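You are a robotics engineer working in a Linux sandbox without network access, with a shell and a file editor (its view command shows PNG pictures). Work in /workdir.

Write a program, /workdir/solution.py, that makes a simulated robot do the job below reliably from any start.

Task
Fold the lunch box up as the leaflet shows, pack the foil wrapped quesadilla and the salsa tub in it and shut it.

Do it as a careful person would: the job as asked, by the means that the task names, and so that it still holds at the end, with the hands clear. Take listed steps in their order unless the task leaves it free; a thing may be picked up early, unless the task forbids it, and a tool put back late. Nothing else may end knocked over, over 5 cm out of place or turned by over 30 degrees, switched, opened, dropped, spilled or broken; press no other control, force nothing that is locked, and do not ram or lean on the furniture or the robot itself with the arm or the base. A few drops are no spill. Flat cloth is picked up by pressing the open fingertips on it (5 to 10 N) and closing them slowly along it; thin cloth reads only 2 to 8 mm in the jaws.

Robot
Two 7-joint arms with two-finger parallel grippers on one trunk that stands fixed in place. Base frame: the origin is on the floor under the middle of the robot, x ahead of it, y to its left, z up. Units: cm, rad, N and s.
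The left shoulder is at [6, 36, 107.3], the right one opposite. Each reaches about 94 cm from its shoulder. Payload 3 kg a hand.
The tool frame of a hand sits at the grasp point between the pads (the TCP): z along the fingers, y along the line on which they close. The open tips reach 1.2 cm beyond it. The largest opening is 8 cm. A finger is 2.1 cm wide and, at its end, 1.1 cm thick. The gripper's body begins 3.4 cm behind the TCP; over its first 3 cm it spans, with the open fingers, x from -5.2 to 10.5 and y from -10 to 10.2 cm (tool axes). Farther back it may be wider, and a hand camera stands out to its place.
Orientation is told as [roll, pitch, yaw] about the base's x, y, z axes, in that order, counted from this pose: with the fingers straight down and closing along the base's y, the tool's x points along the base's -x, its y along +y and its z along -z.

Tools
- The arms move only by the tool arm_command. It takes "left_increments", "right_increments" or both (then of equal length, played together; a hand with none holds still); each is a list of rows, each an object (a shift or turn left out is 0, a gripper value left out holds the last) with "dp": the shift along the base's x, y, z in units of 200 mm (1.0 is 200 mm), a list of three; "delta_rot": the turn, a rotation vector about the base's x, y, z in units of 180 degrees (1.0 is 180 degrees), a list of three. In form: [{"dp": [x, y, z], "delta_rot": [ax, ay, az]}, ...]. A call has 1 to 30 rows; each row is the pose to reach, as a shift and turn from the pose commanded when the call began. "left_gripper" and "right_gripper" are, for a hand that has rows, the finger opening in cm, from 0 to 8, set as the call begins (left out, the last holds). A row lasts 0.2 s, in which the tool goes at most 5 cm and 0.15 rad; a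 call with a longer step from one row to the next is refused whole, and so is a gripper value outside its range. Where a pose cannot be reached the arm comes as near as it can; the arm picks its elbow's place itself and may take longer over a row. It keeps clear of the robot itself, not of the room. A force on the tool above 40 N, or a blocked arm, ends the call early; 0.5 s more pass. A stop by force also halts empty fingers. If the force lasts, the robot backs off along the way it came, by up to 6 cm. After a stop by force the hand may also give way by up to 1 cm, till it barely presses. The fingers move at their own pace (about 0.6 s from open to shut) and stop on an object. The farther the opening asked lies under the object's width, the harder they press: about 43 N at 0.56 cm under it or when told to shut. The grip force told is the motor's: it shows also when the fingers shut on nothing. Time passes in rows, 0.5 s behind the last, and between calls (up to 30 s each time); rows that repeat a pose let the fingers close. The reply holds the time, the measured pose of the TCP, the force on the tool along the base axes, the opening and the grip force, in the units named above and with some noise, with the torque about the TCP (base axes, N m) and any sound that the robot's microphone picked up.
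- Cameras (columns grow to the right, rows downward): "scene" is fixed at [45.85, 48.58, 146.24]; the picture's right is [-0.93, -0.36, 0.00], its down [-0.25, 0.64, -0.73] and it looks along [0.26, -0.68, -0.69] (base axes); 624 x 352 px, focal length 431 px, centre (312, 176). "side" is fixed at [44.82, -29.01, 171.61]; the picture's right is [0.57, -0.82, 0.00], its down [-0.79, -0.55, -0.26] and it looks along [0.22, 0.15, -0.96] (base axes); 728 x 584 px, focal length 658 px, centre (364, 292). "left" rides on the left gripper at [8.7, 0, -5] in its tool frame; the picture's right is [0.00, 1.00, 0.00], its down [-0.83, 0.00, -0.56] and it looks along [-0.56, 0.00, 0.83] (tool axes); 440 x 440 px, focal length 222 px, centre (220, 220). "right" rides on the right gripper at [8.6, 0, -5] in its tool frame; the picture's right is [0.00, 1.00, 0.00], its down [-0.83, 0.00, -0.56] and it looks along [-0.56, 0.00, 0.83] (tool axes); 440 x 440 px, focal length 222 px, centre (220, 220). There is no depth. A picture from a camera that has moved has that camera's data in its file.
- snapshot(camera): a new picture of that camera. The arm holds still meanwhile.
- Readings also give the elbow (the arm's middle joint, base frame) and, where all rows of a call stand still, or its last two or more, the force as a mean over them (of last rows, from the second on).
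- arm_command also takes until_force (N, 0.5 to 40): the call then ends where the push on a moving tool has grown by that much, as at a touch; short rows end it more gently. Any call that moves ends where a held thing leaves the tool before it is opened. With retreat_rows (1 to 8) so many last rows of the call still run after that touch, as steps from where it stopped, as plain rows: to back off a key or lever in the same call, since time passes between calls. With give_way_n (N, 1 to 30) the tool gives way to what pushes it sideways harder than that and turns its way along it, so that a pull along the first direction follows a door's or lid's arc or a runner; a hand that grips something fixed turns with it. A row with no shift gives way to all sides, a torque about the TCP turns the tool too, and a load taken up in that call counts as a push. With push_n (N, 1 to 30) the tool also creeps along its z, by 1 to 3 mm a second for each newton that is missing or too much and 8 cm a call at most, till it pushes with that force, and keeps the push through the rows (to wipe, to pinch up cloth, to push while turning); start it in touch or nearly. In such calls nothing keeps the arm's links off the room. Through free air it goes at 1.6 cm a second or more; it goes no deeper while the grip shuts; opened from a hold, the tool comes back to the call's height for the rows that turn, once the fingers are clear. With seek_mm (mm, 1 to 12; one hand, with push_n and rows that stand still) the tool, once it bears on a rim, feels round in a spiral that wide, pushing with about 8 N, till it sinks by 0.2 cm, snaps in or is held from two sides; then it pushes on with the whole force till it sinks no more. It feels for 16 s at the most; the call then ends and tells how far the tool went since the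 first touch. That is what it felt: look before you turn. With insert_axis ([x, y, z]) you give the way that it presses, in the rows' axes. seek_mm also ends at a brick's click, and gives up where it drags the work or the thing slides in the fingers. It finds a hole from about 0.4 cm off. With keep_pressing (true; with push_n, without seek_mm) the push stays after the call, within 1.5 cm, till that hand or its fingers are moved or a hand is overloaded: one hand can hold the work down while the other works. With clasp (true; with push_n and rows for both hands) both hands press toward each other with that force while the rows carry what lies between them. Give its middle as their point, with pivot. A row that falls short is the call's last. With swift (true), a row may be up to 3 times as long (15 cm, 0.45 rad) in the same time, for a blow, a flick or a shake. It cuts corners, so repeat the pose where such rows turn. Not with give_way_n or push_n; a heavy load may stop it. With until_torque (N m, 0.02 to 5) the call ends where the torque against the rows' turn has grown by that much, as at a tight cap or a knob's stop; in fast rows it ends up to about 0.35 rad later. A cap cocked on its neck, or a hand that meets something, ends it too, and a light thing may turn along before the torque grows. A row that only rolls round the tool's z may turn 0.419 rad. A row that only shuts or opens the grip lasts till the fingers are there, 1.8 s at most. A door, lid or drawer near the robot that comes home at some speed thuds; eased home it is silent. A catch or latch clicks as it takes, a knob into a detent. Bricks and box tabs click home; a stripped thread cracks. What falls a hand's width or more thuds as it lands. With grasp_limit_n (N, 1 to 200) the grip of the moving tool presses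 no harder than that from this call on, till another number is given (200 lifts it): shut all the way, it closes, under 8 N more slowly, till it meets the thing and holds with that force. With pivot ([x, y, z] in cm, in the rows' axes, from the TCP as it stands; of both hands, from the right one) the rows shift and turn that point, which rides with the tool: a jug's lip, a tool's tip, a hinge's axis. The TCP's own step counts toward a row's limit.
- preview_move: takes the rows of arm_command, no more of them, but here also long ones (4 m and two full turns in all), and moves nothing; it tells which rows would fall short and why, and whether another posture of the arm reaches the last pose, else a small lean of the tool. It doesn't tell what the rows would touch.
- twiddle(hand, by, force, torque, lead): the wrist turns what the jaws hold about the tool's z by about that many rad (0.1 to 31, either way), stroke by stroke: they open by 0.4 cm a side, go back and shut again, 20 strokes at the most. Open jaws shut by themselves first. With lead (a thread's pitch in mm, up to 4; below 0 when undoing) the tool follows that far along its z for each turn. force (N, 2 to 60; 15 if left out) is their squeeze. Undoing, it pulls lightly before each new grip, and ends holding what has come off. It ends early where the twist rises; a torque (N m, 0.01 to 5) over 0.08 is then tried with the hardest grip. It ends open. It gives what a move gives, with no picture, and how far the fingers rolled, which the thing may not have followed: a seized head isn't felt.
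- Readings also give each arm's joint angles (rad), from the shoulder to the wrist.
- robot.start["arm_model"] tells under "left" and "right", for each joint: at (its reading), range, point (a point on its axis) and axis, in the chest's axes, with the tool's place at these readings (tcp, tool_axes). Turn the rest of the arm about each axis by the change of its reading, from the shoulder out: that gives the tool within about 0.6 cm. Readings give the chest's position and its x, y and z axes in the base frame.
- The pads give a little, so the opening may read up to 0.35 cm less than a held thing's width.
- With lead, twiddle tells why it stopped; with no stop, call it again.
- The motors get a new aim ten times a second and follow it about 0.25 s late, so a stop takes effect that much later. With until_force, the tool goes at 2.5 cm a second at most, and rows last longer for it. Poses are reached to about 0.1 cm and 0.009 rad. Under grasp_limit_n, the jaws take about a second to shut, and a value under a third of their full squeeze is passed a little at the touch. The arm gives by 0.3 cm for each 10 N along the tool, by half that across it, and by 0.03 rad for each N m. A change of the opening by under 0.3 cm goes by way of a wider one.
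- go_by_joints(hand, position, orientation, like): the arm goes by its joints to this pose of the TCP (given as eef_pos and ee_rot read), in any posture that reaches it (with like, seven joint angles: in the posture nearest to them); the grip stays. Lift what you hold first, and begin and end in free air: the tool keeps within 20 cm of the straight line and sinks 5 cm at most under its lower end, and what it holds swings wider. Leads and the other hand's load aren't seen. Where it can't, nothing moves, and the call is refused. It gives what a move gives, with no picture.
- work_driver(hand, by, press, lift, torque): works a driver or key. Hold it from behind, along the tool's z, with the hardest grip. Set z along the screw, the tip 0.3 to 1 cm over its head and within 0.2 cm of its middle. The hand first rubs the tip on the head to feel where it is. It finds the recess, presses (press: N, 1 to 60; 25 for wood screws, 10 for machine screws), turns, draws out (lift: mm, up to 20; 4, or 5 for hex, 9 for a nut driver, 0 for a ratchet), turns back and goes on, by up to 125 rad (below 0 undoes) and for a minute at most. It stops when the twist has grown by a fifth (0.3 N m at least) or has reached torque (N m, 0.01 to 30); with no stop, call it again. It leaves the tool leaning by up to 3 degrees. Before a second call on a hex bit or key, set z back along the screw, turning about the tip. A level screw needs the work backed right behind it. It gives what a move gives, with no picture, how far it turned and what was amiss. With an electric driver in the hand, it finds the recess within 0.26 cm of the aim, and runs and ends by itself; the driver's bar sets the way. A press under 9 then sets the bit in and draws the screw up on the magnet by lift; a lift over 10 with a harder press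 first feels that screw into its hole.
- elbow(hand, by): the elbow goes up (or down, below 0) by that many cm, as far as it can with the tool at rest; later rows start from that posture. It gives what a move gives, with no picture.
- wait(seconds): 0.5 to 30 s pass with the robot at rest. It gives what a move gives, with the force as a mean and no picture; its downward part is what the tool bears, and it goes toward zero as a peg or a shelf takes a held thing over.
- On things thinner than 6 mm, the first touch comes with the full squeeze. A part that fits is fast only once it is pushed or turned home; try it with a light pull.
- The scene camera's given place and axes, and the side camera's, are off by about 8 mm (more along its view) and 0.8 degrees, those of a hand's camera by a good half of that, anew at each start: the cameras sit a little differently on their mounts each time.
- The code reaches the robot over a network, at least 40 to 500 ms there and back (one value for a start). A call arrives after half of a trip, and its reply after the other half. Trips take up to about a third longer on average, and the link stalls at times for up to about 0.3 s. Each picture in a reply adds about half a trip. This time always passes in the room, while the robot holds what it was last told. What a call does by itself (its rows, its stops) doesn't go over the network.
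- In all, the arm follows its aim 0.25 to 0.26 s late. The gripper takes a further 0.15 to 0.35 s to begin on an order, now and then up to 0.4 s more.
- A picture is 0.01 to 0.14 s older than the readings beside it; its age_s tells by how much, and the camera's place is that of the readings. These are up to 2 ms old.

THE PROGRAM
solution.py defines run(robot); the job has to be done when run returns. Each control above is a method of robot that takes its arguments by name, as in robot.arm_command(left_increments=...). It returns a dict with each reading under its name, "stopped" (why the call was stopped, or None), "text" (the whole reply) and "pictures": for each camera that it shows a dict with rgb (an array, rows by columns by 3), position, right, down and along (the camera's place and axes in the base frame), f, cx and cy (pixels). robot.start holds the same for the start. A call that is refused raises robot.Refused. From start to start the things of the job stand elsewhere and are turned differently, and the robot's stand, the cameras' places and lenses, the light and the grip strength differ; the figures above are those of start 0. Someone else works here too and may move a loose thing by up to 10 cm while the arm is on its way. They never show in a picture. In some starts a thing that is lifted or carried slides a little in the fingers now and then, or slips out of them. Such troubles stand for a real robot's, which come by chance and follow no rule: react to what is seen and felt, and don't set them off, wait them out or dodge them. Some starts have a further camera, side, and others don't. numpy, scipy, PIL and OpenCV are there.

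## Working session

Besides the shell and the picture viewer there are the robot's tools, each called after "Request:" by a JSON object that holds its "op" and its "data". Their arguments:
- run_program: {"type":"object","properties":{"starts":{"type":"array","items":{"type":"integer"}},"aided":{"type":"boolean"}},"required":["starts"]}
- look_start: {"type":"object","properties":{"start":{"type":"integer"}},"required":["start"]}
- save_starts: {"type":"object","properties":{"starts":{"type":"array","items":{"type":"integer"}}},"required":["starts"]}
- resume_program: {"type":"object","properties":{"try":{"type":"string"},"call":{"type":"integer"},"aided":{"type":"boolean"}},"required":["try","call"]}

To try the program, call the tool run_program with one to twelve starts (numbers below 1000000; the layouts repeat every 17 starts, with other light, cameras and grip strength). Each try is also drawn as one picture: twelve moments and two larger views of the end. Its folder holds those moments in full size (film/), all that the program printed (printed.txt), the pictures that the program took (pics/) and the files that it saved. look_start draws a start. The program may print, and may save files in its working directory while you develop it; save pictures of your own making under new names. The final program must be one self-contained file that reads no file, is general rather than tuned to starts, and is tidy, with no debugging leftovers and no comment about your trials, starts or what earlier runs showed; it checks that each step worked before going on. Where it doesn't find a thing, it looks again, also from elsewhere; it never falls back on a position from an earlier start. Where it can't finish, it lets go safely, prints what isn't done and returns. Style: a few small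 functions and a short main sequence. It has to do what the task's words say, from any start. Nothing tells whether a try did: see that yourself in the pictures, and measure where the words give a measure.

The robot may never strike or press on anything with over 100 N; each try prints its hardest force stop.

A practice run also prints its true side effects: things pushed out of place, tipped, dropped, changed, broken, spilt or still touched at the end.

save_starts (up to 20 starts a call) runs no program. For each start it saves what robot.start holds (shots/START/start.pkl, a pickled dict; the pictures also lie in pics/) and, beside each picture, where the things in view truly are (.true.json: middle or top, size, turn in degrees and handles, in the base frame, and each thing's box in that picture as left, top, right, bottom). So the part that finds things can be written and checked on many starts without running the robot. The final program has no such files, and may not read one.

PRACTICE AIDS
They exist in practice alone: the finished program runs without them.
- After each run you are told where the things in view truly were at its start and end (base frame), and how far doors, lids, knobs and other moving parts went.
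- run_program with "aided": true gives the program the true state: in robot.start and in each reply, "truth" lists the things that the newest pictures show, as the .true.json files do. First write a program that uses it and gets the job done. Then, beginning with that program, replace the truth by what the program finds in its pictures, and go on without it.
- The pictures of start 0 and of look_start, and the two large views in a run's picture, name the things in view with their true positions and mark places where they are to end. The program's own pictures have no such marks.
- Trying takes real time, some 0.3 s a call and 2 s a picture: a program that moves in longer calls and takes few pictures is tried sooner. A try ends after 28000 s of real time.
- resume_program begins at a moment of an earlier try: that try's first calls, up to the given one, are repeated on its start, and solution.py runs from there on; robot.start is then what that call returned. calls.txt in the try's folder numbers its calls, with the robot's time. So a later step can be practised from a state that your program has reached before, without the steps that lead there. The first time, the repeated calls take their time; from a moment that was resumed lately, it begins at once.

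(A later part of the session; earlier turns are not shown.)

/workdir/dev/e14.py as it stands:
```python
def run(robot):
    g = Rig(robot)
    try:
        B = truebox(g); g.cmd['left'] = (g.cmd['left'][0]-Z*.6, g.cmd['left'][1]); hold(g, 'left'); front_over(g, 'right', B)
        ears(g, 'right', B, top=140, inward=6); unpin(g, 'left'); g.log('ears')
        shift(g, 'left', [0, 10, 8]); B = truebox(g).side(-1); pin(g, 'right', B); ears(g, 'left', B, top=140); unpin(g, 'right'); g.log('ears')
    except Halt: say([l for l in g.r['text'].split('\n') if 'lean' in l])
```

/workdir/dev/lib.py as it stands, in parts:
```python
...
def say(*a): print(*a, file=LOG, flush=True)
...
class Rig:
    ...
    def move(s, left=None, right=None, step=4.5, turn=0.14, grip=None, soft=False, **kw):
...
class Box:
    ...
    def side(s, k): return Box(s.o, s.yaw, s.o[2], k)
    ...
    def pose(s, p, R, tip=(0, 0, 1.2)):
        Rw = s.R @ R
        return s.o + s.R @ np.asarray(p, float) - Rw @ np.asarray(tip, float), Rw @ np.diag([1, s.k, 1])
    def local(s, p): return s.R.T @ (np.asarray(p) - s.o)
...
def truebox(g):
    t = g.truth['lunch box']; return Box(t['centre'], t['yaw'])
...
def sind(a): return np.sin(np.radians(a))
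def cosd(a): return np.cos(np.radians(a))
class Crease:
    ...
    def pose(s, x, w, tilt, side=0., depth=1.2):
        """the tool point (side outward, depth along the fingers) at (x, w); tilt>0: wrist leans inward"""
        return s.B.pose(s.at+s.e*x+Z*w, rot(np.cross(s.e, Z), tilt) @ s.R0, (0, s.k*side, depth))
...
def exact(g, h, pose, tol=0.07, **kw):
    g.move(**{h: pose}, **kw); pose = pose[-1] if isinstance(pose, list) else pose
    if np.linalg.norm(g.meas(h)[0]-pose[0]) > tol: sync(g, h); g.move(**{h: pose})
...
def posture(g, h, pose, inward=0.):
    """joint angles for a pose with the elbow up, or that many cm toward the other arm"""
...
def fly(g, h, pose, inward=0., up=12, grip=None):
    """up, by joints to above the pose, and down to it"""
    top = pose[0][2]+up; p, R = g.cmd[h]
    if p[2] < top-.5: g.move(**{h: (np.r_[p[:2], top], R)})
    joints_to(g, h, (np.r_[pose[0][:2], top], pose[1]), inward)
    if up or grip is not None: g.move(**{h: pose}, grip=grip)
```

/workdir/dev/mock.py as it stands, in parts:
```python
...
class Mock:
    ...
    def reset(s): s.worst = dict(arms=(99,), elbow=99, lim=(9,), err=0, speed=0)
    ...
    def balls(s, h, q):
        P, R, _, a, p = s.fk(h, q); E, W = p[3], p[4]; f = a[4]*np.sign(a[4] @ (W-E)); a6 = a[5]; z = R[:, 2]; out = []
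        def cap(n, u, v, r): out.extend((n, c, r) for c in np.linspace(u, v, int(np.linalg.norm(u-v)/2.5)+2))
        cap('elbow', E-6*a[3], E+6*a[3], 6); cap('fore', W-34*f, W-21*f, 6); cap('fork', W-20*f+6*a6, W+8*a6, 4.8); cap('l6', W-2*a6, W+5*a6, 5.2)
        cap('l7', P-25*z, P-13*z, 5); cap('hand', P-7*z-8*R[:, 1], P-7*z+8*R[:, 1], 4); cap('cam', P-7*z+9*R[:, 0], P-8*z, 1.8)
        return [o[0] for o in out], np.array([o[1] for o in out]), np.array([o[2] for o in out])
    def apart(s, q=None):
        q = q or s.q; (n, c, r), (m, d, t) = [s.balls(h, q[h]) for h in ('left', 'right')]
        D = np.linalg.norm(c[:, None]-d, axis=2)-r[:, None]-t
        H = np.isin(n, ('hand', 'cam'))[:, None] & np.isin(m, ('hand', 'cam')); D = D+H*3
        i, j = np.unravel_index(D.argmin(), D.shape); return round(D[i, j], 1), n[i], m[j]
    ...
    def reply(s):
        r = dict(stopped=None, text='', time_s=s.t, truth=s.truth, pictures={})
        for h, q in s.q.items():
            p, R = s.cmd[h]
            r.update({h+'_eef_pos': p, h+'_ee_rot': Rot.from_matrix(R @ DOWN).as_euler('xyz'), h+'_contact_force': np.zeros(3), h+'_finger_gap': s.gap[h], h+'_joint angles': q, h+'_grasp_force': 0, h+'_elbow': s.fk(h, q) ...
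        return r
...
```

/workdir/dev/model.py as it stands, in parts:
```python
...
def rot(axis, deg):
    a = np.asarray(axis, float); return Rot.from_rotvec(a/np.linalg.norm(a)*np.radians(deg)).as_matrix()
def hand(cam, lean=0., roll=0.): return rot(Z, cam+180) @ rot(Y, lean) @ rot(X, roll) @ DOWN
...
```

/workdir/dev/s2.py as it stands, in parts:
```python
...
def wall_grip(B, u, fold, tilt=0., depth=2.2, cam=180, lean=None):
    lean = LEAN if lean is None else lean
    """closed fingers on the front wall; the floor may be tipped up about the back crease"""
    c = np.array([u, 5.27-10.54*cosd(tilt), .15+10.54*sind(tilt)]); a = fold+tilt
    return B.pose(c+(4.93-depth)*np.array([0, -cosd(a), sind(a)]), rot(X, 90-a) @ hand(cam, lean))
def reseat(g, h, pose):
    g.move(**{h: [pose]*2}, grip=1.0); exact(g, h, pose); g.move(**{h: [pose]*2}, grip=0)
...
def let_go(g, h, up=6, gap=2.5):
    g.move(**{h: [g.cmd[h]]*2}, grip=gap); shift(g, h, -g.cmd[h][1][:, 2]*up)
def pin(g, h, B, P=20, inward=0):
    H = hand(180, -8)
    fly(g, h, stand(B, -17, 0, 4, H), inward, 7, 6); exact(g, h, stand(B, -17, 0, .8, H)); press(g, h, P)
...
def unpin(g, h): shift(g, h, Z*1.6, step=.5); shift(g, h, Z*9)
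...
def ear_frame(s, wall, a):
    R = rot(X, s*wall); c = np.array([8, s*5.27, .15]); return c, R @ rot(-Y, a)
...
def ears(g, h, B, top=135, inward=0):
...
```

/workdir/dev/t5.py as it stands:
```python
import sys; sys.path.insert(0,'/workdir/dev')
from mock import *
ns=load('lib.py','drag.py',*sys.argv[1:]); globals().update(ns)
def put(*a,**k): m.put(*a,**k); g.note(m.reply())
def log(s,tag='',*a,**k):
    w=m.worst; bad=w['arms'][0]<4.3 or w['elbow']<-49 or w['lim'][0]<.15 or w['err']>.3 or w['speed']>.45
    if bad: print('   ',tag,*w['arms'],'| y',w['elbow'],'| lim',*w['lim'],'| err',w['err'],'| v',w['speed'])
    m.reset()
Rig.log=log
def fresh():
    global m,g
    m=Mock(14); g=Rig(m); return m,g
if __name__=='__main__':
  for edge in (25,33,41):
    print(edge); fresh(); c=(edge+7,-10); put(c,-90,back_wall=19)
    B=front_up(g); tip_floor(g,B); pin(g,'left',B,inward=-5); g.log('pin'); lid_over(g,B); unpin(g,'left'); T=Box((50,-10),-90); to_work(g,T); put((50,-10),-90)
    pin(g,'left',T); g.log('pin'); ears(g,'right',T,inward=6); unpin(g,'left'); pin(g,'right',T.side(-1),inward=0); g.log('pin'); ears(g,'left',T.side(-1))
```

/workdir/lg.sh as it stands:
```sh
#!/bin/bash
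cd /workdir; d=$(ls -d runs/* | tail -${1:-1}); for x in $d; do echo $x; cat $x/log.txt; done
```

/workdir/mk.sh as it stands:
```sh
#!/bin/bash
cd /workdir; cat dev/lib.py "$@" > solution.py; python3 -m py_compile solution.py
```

```bash
cd /workdir; ./lg.sh | sed -E 's/ (l|r)\[-17[^|r]*//' 
```

```text
runs/056_start14
[4] over:r[6.08 -4.09 4.09] F[-0.2 -3.7 0.4] g0.00 | BW=68 FW=107 LBE=-1 RBE=-1 RLW=1? @52.1,-9.8,-88
[5] over more:r[5.98 -3.64 3.69] F[0.9 -3.2 1.0] g0.00 | BW=68 FW=102 LBE=-1 RBE=-1 RLW=1? @52.7,-9.7,-86
[6] over free:r[15.90 -10.28 12.99] F[-0.6 0.8 0.3] g0.00 e[-0.10 -0.19 -0.04] 0.2d | BW=68 FW=59 LBE=-1 RBE=-1? RLW=1? @52.9,-9.7,-86
[9] behind:r[12.38 4.78 2.86] F[0.4 -0.2 0.7] g6.98 e[0.04 0.17 -0.03] 0.3d | BW=68 FW=59? LBE=-1 RBE=-4 RLW=1 @52.9,-9.7,-86
[10] back 50:r[8.46 0.63 4.50] F[0.0 -0.6 -1.2] g6.98 | BW=68 FW=59 LBE=-1 RBE=-1 RLW=1? @52.9,-9.7,-86
[11] back 90:r[6.69 1.95 5.04] F[-0.6 0.2 -0.1] g3.97 | BW=68 FW=59 LBE=-1 RBE=-1 RLW=1? @52.9,-9.7,-86
[12] back top:r[4.11 3.19 5.35] F[-0.4 0.4 0.5] g3.97 e[0.06 0.10 0.09] 0.7d | BW=68 FW=59 LBE=-1 RBE=-1 RLW=1 @52.9,-9.7,-86
[13] back free:r[8.79 0.77 10.65] F[0.0 -0.3 -0.5] g3.97 e[-0.14 0.12 0.01] 0.4d | BW=68? FW=59 LBE=-1 RBE=-1 RLW=1 @52.9,-9.7,-86
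[14] front 50:r[12.11 -4.26 3.35] F[-0.2 -1.5 0.9] g0.01 | BW=68? FW=77 LBE=-1 RBE=-1 RFE=9 RLW=1? @52.9,-9.7,-86
[15] front 90:r[9.66 -2.69 3.88] F[0.3 -1.8 -0.5] g0.01 e[-0.02 -0.14 -0.11] 0.4d | BW=68? FW=101 LBE=-1 LOW=1 RBE=-1 RFE=2 RLW=1? @53.0,-9.6,-85 tilt1
[16] front top:r[6.97 -3.03 4.32] F[1.0 -1.2 1.1] g0.01 | BW=68? FW=96 LBE=-1 RBE=-1 RFE=1 RLW=1? @53.2,-9.6,-85
[17] front free:r[11.31 -3.13 9.68] F[0.5 0.7 -0.5] g0.01 e[0.14 0.05 -0.00] 0.4d | BW=68? FW=59 LBE=-1 RBE=-1? RLW=1? @53.2,-9.6,-85
[19] ears: l[51.47 7.07 85.24] F[0.9 0.4 -0.5] g6.04 e[-0.17 -0.10 -0.36] 0.4d r[47.43 -21.17 83.66] F[0.2 -0.3 -0.3] g0.01 e[0.09 -0.12 -0.02] 0.3d | BW=68? FW=58 LBE=-1 RBE=-1 RLW=1? @53.0,-9.6,-85
[31] behind: l[12.36 4.72 2.88] F[3.3 1.1 1.3] g7.04| BW=68 FW=58? LBE=-1 RBE=-1 RLW=1? ROW=1 TF=1? @53.1,-9.6,-85 tilt1
[32] back 50: l[8.46 0.50 4.55] F[1.0 -0.5 1.3] g7.05 e[0.13 -0.10 0.07] 0.5d| BW=79 FW=58? LBE=46 LLW=1 RBE=-1 RLW=1? ROW=1 TF=1? @53.1,-9.6,-85 tilt1
[33] back 90: l[6.57 1.89 5.16] F[0.6 0.9 -0.3] g3.99| BW=71 FW=58? LBE=90 LLW=1 RBE=-1 RLW=1? ROW=1 TF=1? @53.1,-9.6,-85 tilt1
[34] back top: l[4.16 3.05 5.32] F[0.9 -0.1 0.9] g3.98| BW=61 FW=58 LBE=136 LLW=1 RBE=-1 RLW=1? TF=1? @53.1,-9.6,-85
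[35] back free: l[8.95 0.61 10.54] F[0.7 -0.3 0.4] g3.98| BW=61? FW=58? LBE=69 LLW=1 RBE=-1 RLW=1? TF=1? @53.1,-9.6,-85
[36] front 50: l[11.96 -4.42 3.75] F[0.9 -3.3 9.1] g0.01 e[-0.03 -0.15 0.34] 0.5d| BW=61? FW=72 LBE=69 LFE=10 LLW=1? LOW=1 RBE=-1 RIW=2 RLW=1 ROW=-3 RWT=1 TF=1? @54.8,-9.8,-90 tilt1
[37] front 90: l[9.84 -2.37 4.33] F[2.7 1.0 7.4] g0.01 e[0.16 0.18 0.34] 0.4d| BW=61? FW=77 LBE=69 LFE=78 LLW=1? LOW=1 RBE=-1 RLW=1 TF=1? @54.8,-9.8,-90
[38] front top: l[6.84 -3.12 4.32] F[0.4 0.0 1.3] g0.01| BW=61 FW=51 LBE=69 LFE=152 LLW=1? LOW=1 RBE=-1 RLW=1? TF=1? @54.7,-10.1,-89
[39] front free: l[11.11 -3.28 9.70] F[0.9 -0.0 0.1] g0.01| BW=61? FW=47 LBE=69 LFE=77 LLW=1? LOW=1 RBE=-1 RLW=1 TF=1? @54.7,-10.1,-89
[41] ears: l[48.85 1.20 83.68] F[1.0 0.8 -0.5] g0.01 r[54.35 -26.77 85.66] F[-0.3 0.1 -0.6] g6.05 e[0.00 -0.07 0.27] 0.3d | BW=61? FW=47 LBE=69 LFE=77 LLW=1? LOW=1 RBE=-1 RLW=1 TF=1? @54.6,-9.9,-90
```

```bash
cd /workdir
cat > dev/s3.py <<'E'
def rolled(B, deg, u=-8.33):
    """the box turned about the line at u, so that its +u side rises"""
    T = B.side(B.k); R = rot(-Y, deg); T.o = B.o+B.R @ ([u, 0, 0]-R @ [u, 0, 0]); T.R = B.R @ R; return T
def against(B, q, n, H, gap=0., reach=1.5):
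    """the finger on the -n side of the hand touches the plane through q from the n side"""
    k = -np.sign(H[:, 1] @ n) if gap else 0
    V = np.array([(x, y*(1.1+.41*d) if y*k >= 0 else 0, -d) for x in (-1, 1) for y in (-1, 1) for d in (0, reach)]) @ H.T
    return B.pose(q+n*(-V @ n).max(), H, (0, k*gap/2, 1.2))
HU, HL = -5.2, -18
def take_free(g, h, B, inward):
    P = lambda a, d=2.2: wall_grip(B, HU, a, depth=d, lean=HL)
    fly(g, h, P(68, -1), inward, 2, 6); g.move(**{h: P(68)}, step=2)
    g.move(**{h: [P(68)]*2}, grip=3); g.move(**{h: [P(68)]*2}, grip=0); g.move(**{h: [P(80), P(90)]}, step=1); reseat(g, h, P(90)); g.log('taken', B=B)
def side_up(g, h, o, B, inward, tilt=12):
    grip = lambda t: wall_grip(rolled(B, t), HU, 90, lean=HL)
    g.move(**{o: [grip(t) for t in range(0, tilt+1, 3)]}, step=1); g.log('rolled', B=B)
    H0 = hand(0, -28); T = rolled(B, tilt); v = -1.5
    def edge(a, t, over, back=0):
        q = B.local(rolled(B, t).pose((8.33+10.75*cosd(a), v, .15+10.75*sind(a)), np.eye(3), (0, 0, 0))[0])
        return B.pose(q+over*H0[:, 2]+X*back, H0, (-np.sign(H0[0, 0]), 0, 1.2))
    fly(g, h, edge(0, tilt, -3, 1.5), inward, 4, 0); g.move(**{h: edge(0, tilt, 4, 1.5)})
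    A = range(0, 61, 6)
    g.move(**{h: [edge(a, tilt, np.interp(a, (0, 60), (3.7, 2))) for a in A]}, step=1.5); g.log('flap 60', B=B)
    g.move(**{h: [edge(60+tilt-t, t, 2) for t in range(tilt, -1, -3)], o: [grip(t) for t in range(tilt, -1, -3)]}, step=1); g.log('level', B=B)
    out = lambda a: (np.array([8.33+9*cosd(a)+.15*sind(a), v, .15+9*sind(a)-.15*cosd(a)]), np.array([sind(a), 0, -cosd(a)]))
    H = lambda f: hand(-90*f, -28*(1-f), 12*f)
    g.move(**{h: [against(B, *out(72+16*f), H(f)) for f in np.linspace(0, 1, 13)]}); g.log('flap 88', B=B)
def roll_over(g, h, B):
    H = hand(270, 0, 12); v = -1.5
    at = lambda b, r, c: (np.array([c[0]-r*sind(b)+.15*cosd(b), v, c[1]+r*cosd(b)+.15*sind(b)]), np.array([cosd(b), 0, sind(b)]))
    g.move(**{h: [against(B, *at(b, 3.9, (8.2, 5.5)), H) for b in range(0, 51, 10)]}, step=1); g.log('b 50', B=B)
    k = -np.sign(H[0, 1]); pad = lambda u, z, gap, ro=12: B.pose((u, 0, z), hand(270, 0, ro), (0, k*gap/2, 1.2))
    g.move(**{h: [pad(6.2, 7.6, G) for G in (0, 2, 4, 5.5)]+[pad(5.6, 6.8, 5.5, 8), pad(5.2, 5.8, 5.5, 4)]}, grip=5.5, step=1.2); g.log('b 85', B=B)
    g.move(**{h: pad(5, 4.4, 5.5, 0)}, step=.5); g.log('b 105', B=B)
    g.move(**{h: [pad(5, 4.4, 3.7, 0)]*2+[pad(5, 2.8, 3.7, 0)]}, grip=3.7, step=.5); g.log('b 135', B=B)
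    g.move(**{h: [pad(6.2, 2.2, 2.4, 0)]*2}, grip=2.4, step=.5); g.log('b 155', B=B)
    g.move(**{h: [pad(7.48, 1.9, 1, 0)]*2}, grip=0, step=.5, grasp_limit_n=15); g.log('pinch', B=B)
    g.move(**{h: [pad(7.48, 1.3, 1, 0)]}, step=.2); g.log('down', B=B)
    g.move(**{h: [pad(7.48, .7, 1, 0)]}, step=.2); g.log('down', B=B)
    g.move(**{h: [g.cmd[h]]*3}, grip=0, grasp_limit_n=200); g.log('hard', B=B)
E
cat > dev/t8.py <<'E'
import sys; sys.path.insert(0,'/workdir/dev')
import t5
from t5 import *
import model as M
for k,h,o,inw,ino in ((-1,'left','right',0,8),(1,'right','left',8,-3)):
    m,g=fresh(); B=Box((54.6 if k<0 else 50,-10),-90).side(k); put((51,-10),-90); print(h)
    fly(g, 'right', (np.array([50, -32, 98.]), rot(Z, -90) @ hand(0)), 6, 0); fly(g, 'left', (np.array([50, 22, 98.]), hand(180)), 0, 0); m.reset()
    take_free(g,o,B,ino); side_up(g,h,o,B,inw); roll_over(g,h,B); print(m.q, m.apart())
E
python3 dev/t8.py s2.py s3.py
```

```text
left
    flap 88 2.4 hand fork | y -31.6 | lim 0.66 r 4 | err 0 | v 0.2
    b 50 0.4 l6 fork | y -31.6 | lim 0.66 r 4 | err 0 | v 0.02
    b 85 0.2 l6 fork | y -31.6 | lim 0.66 r 4 | err 0 | v 0.09
    b 105 -0.8 l6 fork | y -31.6 | lim 0.66 r 4 | err 0 | v 0.02
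    b 135 -1.5 l6 fork | y -31.6 | lim 0.66 r 4 | err 0 | v 0.01
    b 155 -1.0 l6 fork | y -31.6 | lim 0.66 r 4 | err 0 | v 0.01
    pinch -0.4 l6 fork | y -31.6 | lim 0.66 r 4 | err 0 | v 0.01
    down -0.1 l6 fork | y -31.6 | lim 0.66 r 4 | err 0 | v 0
    down 0.1 l6 fork | y -31.6 | lim 0.66 r 4 | err 0 | v 0
    hard 0.3 l6 fork | y -31.6 | lim 0.66 r 4 | err 0 | v 0
{'left': array([ 1.19,  0.82, -0.53,  1.88,  0.67,  0.63,  0.24]), 'right': array([ 1.  ,  0.48, -0.52,  2.38,  1.29,  0.52, -2.23])} (np.float64(0.3), 'l6', 'fork')
right
    taken 20.5 fore fork | y -42.8 | lim 0.07 l 6 | err 0 | v 0.37
    flap 60 16.1 l6 fork | y -49.6 | lim 0.5 r 4 | err 0 | v 0.21
    b 50 1.0 l7 hand | y -33.2 | lim 0.55 r 4 | err 0 | v 0.03
    b 85 1.5 l7 hand | y -32.4 | lim 0.62 r 4 | err 0 | v 0.07
    b 105 -0.4 l7 fork | y -30.3 | lim 0.66 r 4 | err 0 | v 0.02
    b 135 -1.7 l7 fork | y -29.3 | lim 0.68 r 4 | err 0 | v 0.01
    b 155 -1.7 l6 fork | y -29.4 | lim 0.7 r 4 | err 0 | v 0.01
    pinch -1.6 l6 fork | y -30.0 | lim 0.7 r 4 | err 0 | v 0.01
    down -1.7 l6 fork | y -30.0 | lim 0.7 r 4 | err 0 | v 0
    down -2.0 l6 fork | y -30.0 | lim 0.71 r 4 | err 0 | v 0.01
    hard -2.0 l6 fork | y -30.0 | lim 0.71 r 4 | err 0 | v 0
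{'left': array([ 0.91,  0.54, -0.05,  2.2 ,  0.99,  0.27, -1.65]), 'right': array([ 1.48,  0.84, -0.94,  2.32,  1.26,  0.68, -0.45])} (np.float64(-2.0), 'l6', 'fork')
```

```bash
cd /workdir; cat dev/t3.py; cat > dev/t9.py <<'E'
import sys, itertools; sys.path.insert(0,'/workdir/dev')
import t5
from t5 import *
m,g=fresh()
def ev(P,inw):
    q={h:posture(g,h,P[h],inw[h]) for h in P}; n,c,r=m.balls('right',q['right'])
    lim=min(np.minimum(q[h]-np.array(m.M[h]['range'])[:,0],np.array(m.M[h]['range'])[:,1]-q[h]).min() for h in q)
    return m.apart(q), round((c[:,1]-r).min(),1), round(lim,2), np.array([q['left'][5],q['right'][5],q['left'][1],q['right'][1]])
if __name__=='__main__':
  for k,h,o in ((1,'right','left'),(-1,'left','right')):
    print(h)
    for yaw,lean in itertools.product((-90,-115,-135),(-18,-28)):
        B=Box((50,-8),yaw).side(k); P={o:wall_grip(B,-5.2,90,lean=lean),h:B.pose((6.8,0,2.8),hand(270,0,0))}
        res=[(ev(P,dict(left=il,right=ir)),il,ir) for il in (-12,-5,5) for ir in (-8,-3,4)]
        res=[r for r in res if r[0][1]>-49.5 and r[0][2]>.2]; best=max(res,key=lambda r:r[0][0][0]) if res else None
        print(yaw,lean,best)
E
python3 dev/t9.py s2.py s3.py | sed 's/np.float64//g'
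```

```text
import sys; sys.path.insert(0,'/workdir/dev')
from mock import *
globals().update(load('lib.py','drag.py','s2.py'))
m=Mock(14); g=Rig(m)
def ev(L,R,il=0,ir=0):
    q=dict(left=posture(g,'left',L,il),right=posture(g,'right',R,ir)); n,c,r=m.balls('right',q['right']); a=m.apart(q)
    e=max(np.linalg.norm(m.fk(h,q[h])[0]-P[0]) for h,P in (('left',L),('right',R)))
    return f"{a[0]:.1f} {a[1]}/{a[2]} y{(c[:,1]-r).min():.0f} j5 {q['left'][4]:.1f},{q['right'][4]:.1f} j6 {q['left'][5]:.1f},{q['right'][5]:.1f} j7 {q['left'][6]:.1f},{q['right'][6]:.1f}"+(' ERR'*int(e>.3))
if __name__=='__main__':
  for c in ((32,-9),(32,-14),(48,-14),(48,-4)):
    B=Box(c,-90); C=Crease(B,(-5.5,-5.27),(0,-1),180); L=pad_path(C,4.93,6,[(67,20,2.2,0)])[0]; T=wall_grip(B,-5.5,5,64); print(c)
    print('  now ',ev(L,stand(B,5.5,5.8,.3,hand(0))))
    print('  lean',ev(L,stand(B,6.5,0,.3,hand(270,30))))
    print('  tip ',ev(T,stand(B,11,9,.3,hand(270,30))))
right
-90 -18 ((((1.6), 'hand', 'hand'), (-46.0), (0.66), array([0.11, 0.38, 0.63, 0.49])), -12, -8)
-90 -28 ((((2.9), 'hand', 'hand'), (-46.0), (0.55), array([-0.02,  0.38,  0.66,  0.49])), -12, -8)
-115 -18 ((((1.6), 'hand', 'hand'), (-45.6), (0.59), array([0.33, 0.35, 0.65, 0.45])), -12, -8)
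-115 -28 ((((2.9), 'hand', 'hand'), (-45.6), (0.59), array([0.35, 0.35, 0.65, 0.45])), -12, -8)
-135 -18 ((((1.6), 'hand', 'hand'), (-44.8), (0.29), array([0.55, 0.33, 0.7 , 0.44])), -12, -8)
-135 -28 ((((2.9), 'hand', 'hand'), (-44.8), (0.29), array([0.63, 0.33, 0.71, 0.44])), -12, -8)
left
-90 -18 ((((1.6), 'hand', 'hand'), (-44.9), (0.45), array([0.61, 0.07, 0.72, 0.44])), -12, -8)
-90 -28 ((((2.9), 'hand', 'hand'), (-44.9), (0.54), array([0.61, 0.2 , 0.72, 0.45])), -12, -8)
-115 -18 ((((1.6), 'hand', 'hand'), (-43.2), (0.4), array([ 0.66, -0.18,  0.78,  0.45])), -12, -8)
-115 -28 ((((2.9), 'hand', 'hand'), (-32.6), (0.57), array([0.66, 0.32, 0.78, 0.39])), -12, 4)
-135 -18 ((((1.6), 'hand', 'hand'), (-41.5), (0.55), array([ 0.71, -0.02,  0.83,  0.48])), -12, -8)
-135 -28 None
```

```bash
cd /workdir; sed -i 's/D = D+H\*3/D = D+H*30/' dev/mock.py; python3 dev/t9.py s2.py s3.py | sed 's/np.float64//g'
```

```text
right
-90 -18 ((((2.3), 'l7', 'hand'), (-46.0), (0.66), array([0.11, 0.38, 0.63, 0.49])), -12, -8)
-90 -28 ((((3.7), 'l7', 'hand'), (-46.0), (0.55), array([-0.02,  0.38,  0.66,  0.49])), -12, -8)
-115 -18 ((((2.3), 'l7', 'hand'), (-45.6), (0.59), array([0.33, 0.35, 0.65, 0.45])), -12, -8)
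-115 -28 ((((3.7), 'l7', 'hand'), (-45.6), (0.59), array([0.35, 0.35, 0.65, 0.45])), -12, -8)
-135 -18 ((((2.3), 'l7', 'hand'), (-44.8), (0.29), array([0.55, 0.33, 0.7 , 0.44])), -12, -8)
-135 -28 ((((3.7), 'l7', 'hand'), (-44.8), (0.29), array([0.63, 0.33, 0.71, 0.44])), -12, -8)
left
-90 -18 ((((2.3), 'hand', 'l7'), (-44.9), (0.45), array([0.61, 0.07, 0.72, 0.44])), -12, -8)
-90 -28 ((((3.2), 'l7', 'fork'), (-44.9), (0.54), array([0.61, 0.2 , 0.72, 0.45])), -12, -8)
-115 -18 ((((2.3), 'hand', 'l7'), (-43.2), (0.4), array([ 0.66, -0.18,  0.78,  0.45])), -12, -8)
-115 -28 ((((2.9), 'l7', 'fork'), (-32.6), (0.57), array([0.66, 0.32, 0.78, 0.39])), -12, 4)
-135 -18 ((((2.3), 'hand', 'l7'), (-41.5), (0.55), array([ 0.71, -0.02,  0.83,  0.48])), -12, -8)
-135 -28 None
```

```bash
cd /workdir; sed -i 's/HU, HL = -5.2, -18/HU, HL = -5.2, -27/; s/tilt=12)/tilt=9)/' dev/s3.py; python3 - <<'E'
s=open('/workdir/dev/s3.py').read()
s=s.replace("pad(5, 4.4, 5.5, 0)","pad(5, 4.4, 5.5, 6)").replace("5.5, 4)]","5.5, 7)]").replace(", 3.7, 0)",", 3.7, 6)").replace("2.4, 0)","2.4, 6)").replace(", 1, 0)",", 1, 5)").replace("pad(7.48,","pad(7.62,")
s=s.replace("edge(0, tilt, 4, 1.5)","edge(0, tilt, 3.5, 1.5)").replace("(3.7, 2)","(3.3, 2)")
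open('/workdir/dev/s3.py','w').write(s)
E
sed -i "s/((-1,'left','right',0,8),(1,'right','left',8,-3))/((-1,'left','right',-10,-2),(-1,'left','right',-10,-5))/" dev/t8.py; python3 dev/t8.py s2.py s3.py
```

```text
left
    taken 20.0 hand fork | y -45.3 | lim 0.09 r 7 | err 0 | v 0.41
    b 50 2.7 hand fork | y -43.9 | lim 0.62 r 4 | err 0 | v 0.02
    b 85 3.5 hand l7 | y -43.9 | lim 0.62 r 4 | err 0 | v 0.1
    b 135 3.8 hand l7 | y -43.9 | lim 0.62 r 4 | err 0 | v 0.01
{'left': array([ 0.82,  0.71, -0.15,  1.95,  0.38,  0.46,  0.37]), 'right': array([ 0.02,  0.44,  0.39,  2.41,  1.12,  0.31, -2.28])} (np.float64(5.8), 'hand', 'l7')
left
    taken 20.0 hand fork | y -46.2 | lim 0.02 r 7 | err 0 | v 0.46
    b 50 2.9 hand fork | y -45.3 | lim 0.61 r 4 | err 0 | v 0.02
    b 85 3.5 hand l7 | y -45.3 | lim 0.61 r 4 | err 0 | v 0.1
    b 135 3.8 hand l7 | y -45.3 | lim 0.61 r 4 | err 0 | v 0.01
{'left': array([ 0.82,  0.71, -0.15,  1.95,  0.38,  0.46,  0.37]), 'right': array([-0.08,  0.46,  0.49,  2.42,  1.05,  0.27, -2.24])} (np.float64(5.8), 'hand', 'l7')
```

```bash
cd /workdir; python3 - <<'E'
s=open('/workdir/dev/s3.py').read()
s=s.replace("-28*(1-f), 12*f)","-28*(1-f), 20*f)").replace("H = hand(270, 0, 12); v","H = hand(270, 0, 20); v").replace("gap, ro=12","gap, ro=18").replace("5.5, 8)","5.5, 12)").replace("P(68","P(74")
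open('/workdir/dev/s3.py','w').write(s)
open('/workdir/dev/e14.py','w').write('''def run(robot):
    g = Rig(robot)
    try:
        B = truebox(g).side(-1); g.move(left=(g.cmd['left'][0]+[0, 14, 8], g.cmd['left'][1]))
        take_free(g, 'right', B, -1); side_up(g, 'left', 'right', B, -10); roll_over(g, 'left', B)
    except Halt: say([l for l in g.r['text'].split('\\n') if 'lean' in l])
''')
E
sed -i "s/((-1,'left','right',-10,-2),(-1,'left','right',-10,-5))/((-1,'left','right',-10,-1),)/" dev/t8.py; python3 dev/t8.py s2.py s3.py; ./mk.sh dev/drag.py dev/s2.py dev/s3.py dev/e14.py; tail -1 runs/056_start14/calls.txt
```

```text
left
    b 50 2.5 hand fork | y -41.6 | lim 0.64 r 4 | err 0 | v 0.02
    b 85 3.4 hand fork | y -41.6 | lim 0.64 r 4 | err 0 | v 0.17
    b 135 3.8 hand l7 | y -41.6 | lim 0.64 r 4 | err 0 | v 0.01
{'left': array([ 0.78,  0.7 , -0.12,  1.95,  0.33,  0.45,  0.4 ]), 'right': array([ 0.21,  0.42,  0.2 ,  2.4 ,  1.21,  0.37, -2.34])} (np.float64(5.8), 'hand', 'l7')
124 233.8 s arm_command
```

Request:
{"op": "resume_program", "data": {"try": "056_start14", "call": 124, "aided": true}}

```text
start 14: the program ran to its end; ended at 281 s after 27 calls; force stops 1, the hardest at 40 N; side effects: lunch front is still touched; lunch left back ear is still touched; picture: runs/057_start14/film.png
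truly, at the start (base frame, cm): lunch box middle [46.8, -7.0, 74.1], turned -74.0 degrees; foil wrapped quesadilla middle [40.9, -37.6, 74.8], turned -6.0 degrees; lunch box inside top [47.2, -6.9, 74.3], turned -74.0 degrees; salsa tub middle [51.3, -33.1, 75.0], turned -116.0 degrees; lunch box left wall top middle [43.0, 6.3, 74.1], turned to 0.0 degrees (shut 90.0, open 0.0); lunch box left outer wall middle [43.8, 3.5, 74.1], turned to -0.0 degrees (shut 90.0, open 0.0); lunch box left inner wall middle [42.2, 9.0, 74.1], turned to 0.0 degrees (shut 90.0, open 0.0); lunch box left front ear middle [36.6, 0.8, 74.1], turned to -0.0 degrees (shut 90.0, open 0.0); lunch box right inner wall middle [51.4, -22.9, 74.1], turned to 0.0 degrees (shut 90.0, open 0.0); lunch box left back ear middle [51.3, 5.0, 74.1], turned to 0.0 degrees (shut 90.0, open 0.0); lunch box right wall top middle [50.7, -20.2, 74.1], turned to 0.0 degrees (shut 90.0, open 0.0); lunch box right front ear middle [42.3, -19.0, 74.1], turned to -0.0 degrees (shut 90.0, open 0.0); lunch box front wall middle [39.4, -9.1, 74.1], turned to 0.0 degrees (shut 90.0, open 0.0); green lid middle [41.8, 21.2, 75.2], turned 90.0 degrees; lunch box right outer wall middle [49.9, -17.4, 74.1], turned to -0.0 degrees (shut 90.0, open 0.0); lunch box back wall middle [54.3, -4.8, 74.1], turned to -0.0 degrees (shut 90.0, open 0.0)
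truly, at the end (base frame, cm): lunch box middle [55.6, -11.2, 74.2], turned -89.0 degrees; lunch box inside top [56.0, -11.2, 74.3], turned -89.0 degrees; salsa tub middle [51.3, -33.1, 75.0], turned -117.0 degrees; lunch box left outer wall middle [55.4, -0.3, 74.2], turned to 0.6 degrees (shut 90.0, open 0.0); lunch box left front ear middle [51.8, -1.7, 76.6], turned to 45.6 degrees (shut 90.0, open 0.0); lunch box left back ear middle [59.9, -2.3, 77.3], turned to 69.1 degrees (shut 90.0, open 0.0); lunch box right front ear middle [50.6, -21.6, 76.6], turned to -0.2 degrees (shut 90.0, open 0.0); lunch box left wall top middle [55.3, 2.5, 74.3], turned to 18.4 degrees (shut 90.0, open 0.0); lunch box front wall middle [50.4, -11.3, 76.7], turned to 89.5 degrees (shut 90.0, open 0.0); lunch box left inner wall middle [55.3, 5.2, 75.2], turned to -1.0 degrees (shut 90.0, open 0.0); lunch box right outer wall middle [55.9, -22.1, 74.2], turned to 0.7 degrees (shut 90.0, open 0.0); lunch box right wall top middle [56.0, -25.0, 74.3], turned to 1.3 degrees (shut 90.0, open 0.0); lunch box back wall middle [62.0, -11.1, 76.5], turned to 64.1 degrees (shut 90.0, open 0.0); lunch box left lid wing middle [65.2, -2.0, 83.4], turned to 1.3 degrees (shut 90.0, open 0.0); lunch box right back ear middle [62.1, -21.3, 76.3], turned to 1.4 degrees (shut 90.0, open 0.0); lunch box right inner wall middle [56.0, -27.8, 74.4], turned to 0.2 degrees (shut 90.0, open 0.0)
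truly, parts that move: lunch box left wall top turns from 90 (shut) to 0 (open) degrees: 0 at the start, -0.3 to 18.4 on the way, 18.4 at the end; lunch box left outer wall turns from 90 (shut) to 0 (open) degrees: -0 at the start, -0.3 to 1.1 on the way, 0.6 at the end; lunch box left inner wall turns from 90 (shut) to 0 (open) degrees: 0 at the start, -1 to 0.3 on the way, -1 at the end; lunch box left front ear turns from 90 (shut) to 0 (open) degrees: -0 at the start, -0 to 81.6 on the way, 45.6 at the end; lunch box right inner wall turns from 90 (shut) to 0 (open) degrees: 0 at the start, -0.1 to 1 on the way, 0.2 at the end; lunch box left back ear turns from 90 (shut) to 0 (open) degrees: 0 at the start, -1 to 138.4 on the way, 69.1 at the end; lunch box right wall top turns from 90 (shut) to 0 (open) degrees: 0 at the start, -0.2 to 1.5 on the way, 1.3 at the end; lunch box right front ear turns from 90 (shut) to 0 (open) degrees: -0 at the start, -0.2 to 9.6 on the way, -0.2 at the end
```

```bash
cd /workdir; ./lg.sh
```

```text
runs/057_start14
[11] taken: l[28.86 -6.03 17.81] F[-0.1 -1.2 0.9] g0.00 e[0.15 -0.15 0.08] 0.2d r[-5.75 -5.32 4.00] F[-0.0 0.3 1.6] g0.30 | BW=62 FW=90 LBE=69 LFE=45 RBE=1 RLW=1 @55.6,-11.1,-89
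[12] rolled: l[28.86 -6.02 17.81] F[1.0 -0.1 -0.3] g0.00 e[0.15 -0.14 0.08] 0.2d r[-6.41 -5.37 4.36] F[1.0 -0.6 1.7] g0.30 | BW=63 FW=90 LBE=69 LFE=45 RBE=1 RLW=1 ROW=3 RWT=2 @55.6,-11.5,-89 tilt4
[16] flap 60: l[12.68 -1.46 11.58] F[0.6 -0.2 0.5] g0.00 e[0.22 0.04 -0.03] 0.1d r[-6.41 -5.28 4.35] F[0.2 -0.2 1.3] g0.30 | BW=63? FW=89 LBE=69 LFE=46 LIW=-1 LLW=1 LWT=18 RBE=1 RLW=1? ROW=2 RWT=1 @55.7,-11.6,-89 tilt4
[17] level: l[12.74 -1.35 9.01] F[0.5 0.1 -0.6] g0.00 e[0.05 0.15 -0.00] 0.2d r[-5.89 -5.27 3.96] F[-1.1 -0.1 1.5] g0.30 | BW=63? FW=90 LBE=69 LFE=46 LIW=-1 LLW=1 LOW=1 LWT=18 RBE=1 RLW=1? ROW=1 RWT=1 @55.6,-11.3,-89
[18] flap 88: l[10.38 -1.42 10.27] F[-0.5 -0.4 -0.3] g0.00 r[-5.89 -5.28 3.96] F[-0.1 0.4 0.5] g0.30 | BW=63? FW=90 LBE=69 LFE=46 LIW=-1 LLW=1 LOW=1 LWT=18 RBE=1 RLW=1? ROW=1 RWT=1 @55.6,-11.3,-89
[19] b 50: l[5.99 -1.51 9.55] F[-0.3 0.2 1.2] g0.00 r[-5.89 -5.28 3.96] F[0.2 0.4 0.5] g0.30 | BW=64 FW=90 LBE=69 LFE=46 LIW=-1? LLW=1 LOW=1 LWT=18 RBE=1 RLW=1? ROW=1 RWT=1 @55.6,-11.3,-89
[20] b 85: l[7.97 -0.07 6.68] F[-0.7 0.1 0.3] g5.54 r[-5.83 -5.32 3.99] F[-0.7 0.5 0.4] g0.30 | BW=64 FW=90 LBE=69 LFE=46 LIW=-1 LLW=1 LOW=1 LWT=18 RBE=1 RLW=1? ROW=1 RWT=1 @55.6,-11.2,-89
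[21] b 105: l[7.89 -0.05 5.33] F[-0.2 -0.6 0.4] g5.54 r[-5.83 -5.32 4.02] F[-0.6 1.8 0.1] g0.30 | BW=64 FW=89 LBE=69 LFE=46 LIW=-1 LLW=1 LOW=1 LWT=18 RBE=1 RLW=1? ROW=1 RWT=1 @55.6,-11.2,-89
[22] b 135: l[6.97 0.13 3.84] F[0.0 0.0 0.4] g3.78 r[-5.83 -5.32 4.02] F[-0.2 -0.0 0.7] g0.30 | BW=64 FW=89 LBE=69 LFE=46 LIW=-1 LLW=1 LOW=1 LWT=18 RBE=1 RLW=1? ROW=1 RWT=1 @55.6,-11.2,-89
[23] b 155: l[7.58 -0.05 3.27] F[0.7 0.1 -0.6] g2.36 r[-5.83 -5.32 4.01] F[-0.5 0.1 0.4] g0.30 | BW=64 FW=90 LBE=69 LFE=46 LIW=-1 LLW=1 LOW=1 LWT=18 RBE=1 RLW=1? ROW=1 RWT=1 @55.6,-11.2,-89
[24] pinch: l[8.24 -0.03 3.14] F[-0.3 0.7 -1.3] g0.73 r[-5.82 -5.32 4.01] F[-1.1 0.2 0.0] g0.30 | BW=64 FW=90 LBE=69 LFE=46 LIW=-1 LLW=1 LOW=1 LWT=18 RBE=1 RLW=1? ROW=1 RWT=1 @55.6,-11.2,-89
[25] down: l[8.19 0.05 2.53] F[0.1 -0.1 0.2] g0.01 r[-5.83 -5.32 4.01] F[0.4 -0.1 -0.6] g0.30 | BW=64 FW=90 LBE=69 LFE=46 LIW=-1 LLW=1 LOW=1 LWT=18 RBE=1 RLW=1? ROW=1 RWT=1 @55.6,-11.2,-89
[26] down: l[8.19 0.05 1.87] F[-0.2 -0.9 0.7] g0.01 r[-5.83 -5.32 4.01] F[0.7 0.0 1.0] g0.30 | BW=64 FW=90 LBE=69 LFE=46 LIW=-1 LLW=1 LOW=1 LWT=18 RBE=1 RLW=1? ROW=1 RWT=1 @55.6,-11.2,-89
[27] hard: l[8.19 0.04 1.87] F[-0.4 0.2 -0.2] g0.01 r[-5.83 -5.32 4.01] F[0.1 0.8 1.0] g0.30 | BW=64 FW=90 LBE=69 LFE=46 LIW=-1 LLW=1 LOW=1 LWT=18 RBE=1 RLW=1? ROW=1 RWT=1 @55.6,-11.2,-89
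```

```bash
cd /workdir
python3 - <<'E'
s=open('/workdir/dev/s3.py').read()
i=s.index("def rolled"); j=s.index("def against"); s=s[j:]
i=s.index("HU, HL"); j=s.index("def roll_over")
s=s[:i]+'''HU, HL = -5.2, -27
def grip_at(B, fold=82, depth=2.2): return wall_grip(B, HU, fold, depth=depth, lean=HL)
def to_work(g, T):
    B = truebox(g); fly(g, 'right', (np.array([50, -32, 98.]), rot(Z, -90) @ hand(0)), 6, 0)
    P = lambda b, a, d=2.2, z=0: (lambda p, R: (p+Z*z, R))(*wall_grip(b, HU, a, depth=d, lean=-4))
    fly(g, 'left', P(B, 76, -1), -7, 2, 6); g.move(left=P(B, 76), step=2)
    g.move(left=[P(B, 76)]*2, grip=3); g.move(left=[P(B, 76)]*2, grip=0); g.log('taken', B=B)
    g.move(left=[P(B, 80, z=.4), P(T, 82, z=.4)], step=2.5); g.move(left=P(T, 82), step=.3)
    g.move(left=[g.cmd['left']]*2, grip=.9); exact(g, 'left', grip_at(T)); g.move(left=[grip_at(T)]*2, grip=0); g.log('carried', B=T)
def hand_over(g, h, o, B, inward):
    """B is mirrored so that the new holder h is on its left"""
    fly(g, h, grip_at(B, depth=-1), inward, 3, 2.5); exact(g, h, grip_at(B), step=2); g.move(**{h: [grip_at(B)]*2}, grip=0); g.log('both', B=B)
    let_go(g, o); g.log('over', B=B)
def ear_at(s, wall, a, r, z):
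    c, R = ear_frame(s, wall, a); return c+R @ [r, s*z, -.15], -R[:, 2]
def front_ear(g, h, B, inward, top=145):
    H = hand(-20, -22); at = lambda a: against(B, *ear_at(-1, 82, a, 3.3, 2.2), H, reach=2)
    p, R = at(0); fly(g, h, (p-B.R @ Y*1.2, R), inward, 5, 0)
    g.move(**{h: [at(a) for a in range(0, 91, 10)]}, step=1.5); g.log('front 90', B=B)
    g.move(**{h: [at(a) for a in range(97, top+1, 6)]}, step=1.2); g.log('front top', B=B)
    p, R = at(70); g.move(**{h: [at(a) for a in range(130, 69, -10)]+[(p-R[:, 2]*6, R)]}, step=2); g.log('front free', B=B)
def back_pose(B, a, G):
    H = hand(-np.interp(a, (0, 85), (0, 85)), -np.interp(a, (0, 60, 110), (29, 17, 5)), np.interp(a, (0, 60, 110), (5, 12, 25)))
    return against(B, *ear_at(1, 70+10*cosd(a)*(a > 0), a, np.interp(a, (0, 40, 80, 100), (4.1, 3.6, 3.6, 3.9)), 2.2), H, G, 2)
def back_ear(g, h, B, top=145):
    back = lambda a, G=2.5: back_pose(B, a, G)
    p, R = back(-18, 7); g.move(**{h: [(p+B.R @ [6, -3, 6], R), (p+B.R @ [5, 0, 3], R), (p+B.R @ [3, 0, 0], R), (p, R)]}, step=3, grip=7); g.log('behind', B=B)
    g.move(**{h: [back(a, 7) for a in range(-10, 51, 10)]}, step=1.2); g.log('back 50', B=B)
    g.move(**{h: [back(52, 7), back(54, 5.5), back(56, 3.5)]+[back(a) for a in range(60, 91, 10)]}, step=1.2, grip=2.5); g.log('back 90', B=B)
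    g.move(**{h: [back(a) for a in range(97, top+1, 6)]}, step=1.2); g.log('back top', B=B)
    p, R = back(70); g.move(**{h: [back(a) for a in range(130, 69, -10)]+[(p+B.R @ [2, -1, 6], R)]}, step=2); g.log('back free', B=B)
def side_up(g, h, o, B, inward):
    def grip(f):
        p, R = grip_at(B, 78); return p+Z*3.5*f, B.R @ rot(-Y, 8*f) @ B.R.T @ R
    g.move(**{o: [grip(0), grip(1)]}, step=1); g.log('lifted', B=B)
    H0 = hand(0, -28); v = -3
    edge = lambda u, z, over: B.pose(np.array([u, v, z])+over*H0[:, 2], H0, (-np.sign(H0[0, 0]), 0, 1.2))
    arc = lambda a, over: edge(8.33+10.75*cosd(a), .15+10.75*sind(a), over)
    fly(g, h, edge(21, 6.3, -2), inward, 3, 0); g.move(**{h: [edge(21, 6.3, 3.5), edge(19.7, 6.3, 3.5)]}, step=2)
    F = np.linspace(0, 1, 8)
    g.move(**{h: [edge(19.5-2.9*f**1.5, 6.3+.8*f, 3.3) for f in F], o: [grip(1-f) for f in F]}, step=.7); g.log('level', B=B)
    g.move(**{h: [arc(a, np.interp(a, (40, 70), (3.3, 2))) for a in range(45, 71, 5)]}, step=1.5); g.log('flap 70', B=B)
    out = lambda a: (np.array([8.33+9*cosd(a)+.15*sind(a), -1.5, .15+9*sind(a)-.15*cosd(a)]), np.array([sind(a), 0, -cosd(a)]))
    H = lambda f: hand(-90*f, -28*(1-f), 20*f); F = np.linspace(0, 1, 13)
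    g.move(**{h: [against(B, *out(72+16*f), H(f)) for f in F]}); g.move(**{o: grip_at(B, 90)}, turn=.05); g.log('flap 88', B=B)
'''+s[j:]
open('/workdir/dev/s3.py','w').write(s)
open('/workdir/dev/e14.py','w').write('''def run(robot):
    g = Rig(robot)
    try:
        unpin(g, 'left'); B = Box((50, -10), -90); to_work(g, B); M = B.side(-1)
        front_ear(g, 'right', B, -2); back_ear(g, 'right', B)
        hand_over(g, 'right', 'left', M, -1)
        front_ear(g, 'left', M, -10); back_ear(g, 'left', M); g.log('ears done')
        side_up(g, 'left', 'right', M, -10); roll_over(g, 'left', M)
    except Halt: say([l for l in g.r['text'].split('\\n') if 'lean' in l])
''')
open('/workdir/dev/t8.py','w').write('''import sys; sys.path.insert(0,'/workdir/dev')
import t5
from t5 import *
m,g=fresh(); put((32,-10),-90); pin(g,'left',truebox(g)); m.reset(); m.start={**m.start,**m.reply()}; run(m)
''')
E
python3 dev/t8.py s2.py s3.py e14.py
```

```text
    taken 19.2 fork fork | y -51.7 | lim 0.23 l 4 | err 0 | v 0.39
    behind 16.9 l7 hand | y -51.3 | lim 0.3 l 6 | err 0 | v 0.16
    back 50 15.8 l7 hand | y -49.9 | lim 0.3 l 6 | err 0 | v 0.06
    b 50 2.1 hand fork | y -42.0 | lim 0.53 r 4 | err 0 | v 0.02
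    b 85 2.8 hand fork | y -42.0 | lim 0.53 r 4 | err 0 | v 0.19
    b 135 3.8 hand l7 | y -42.0 | lim 0.53 r 4 | err 0 | v 0.01
```

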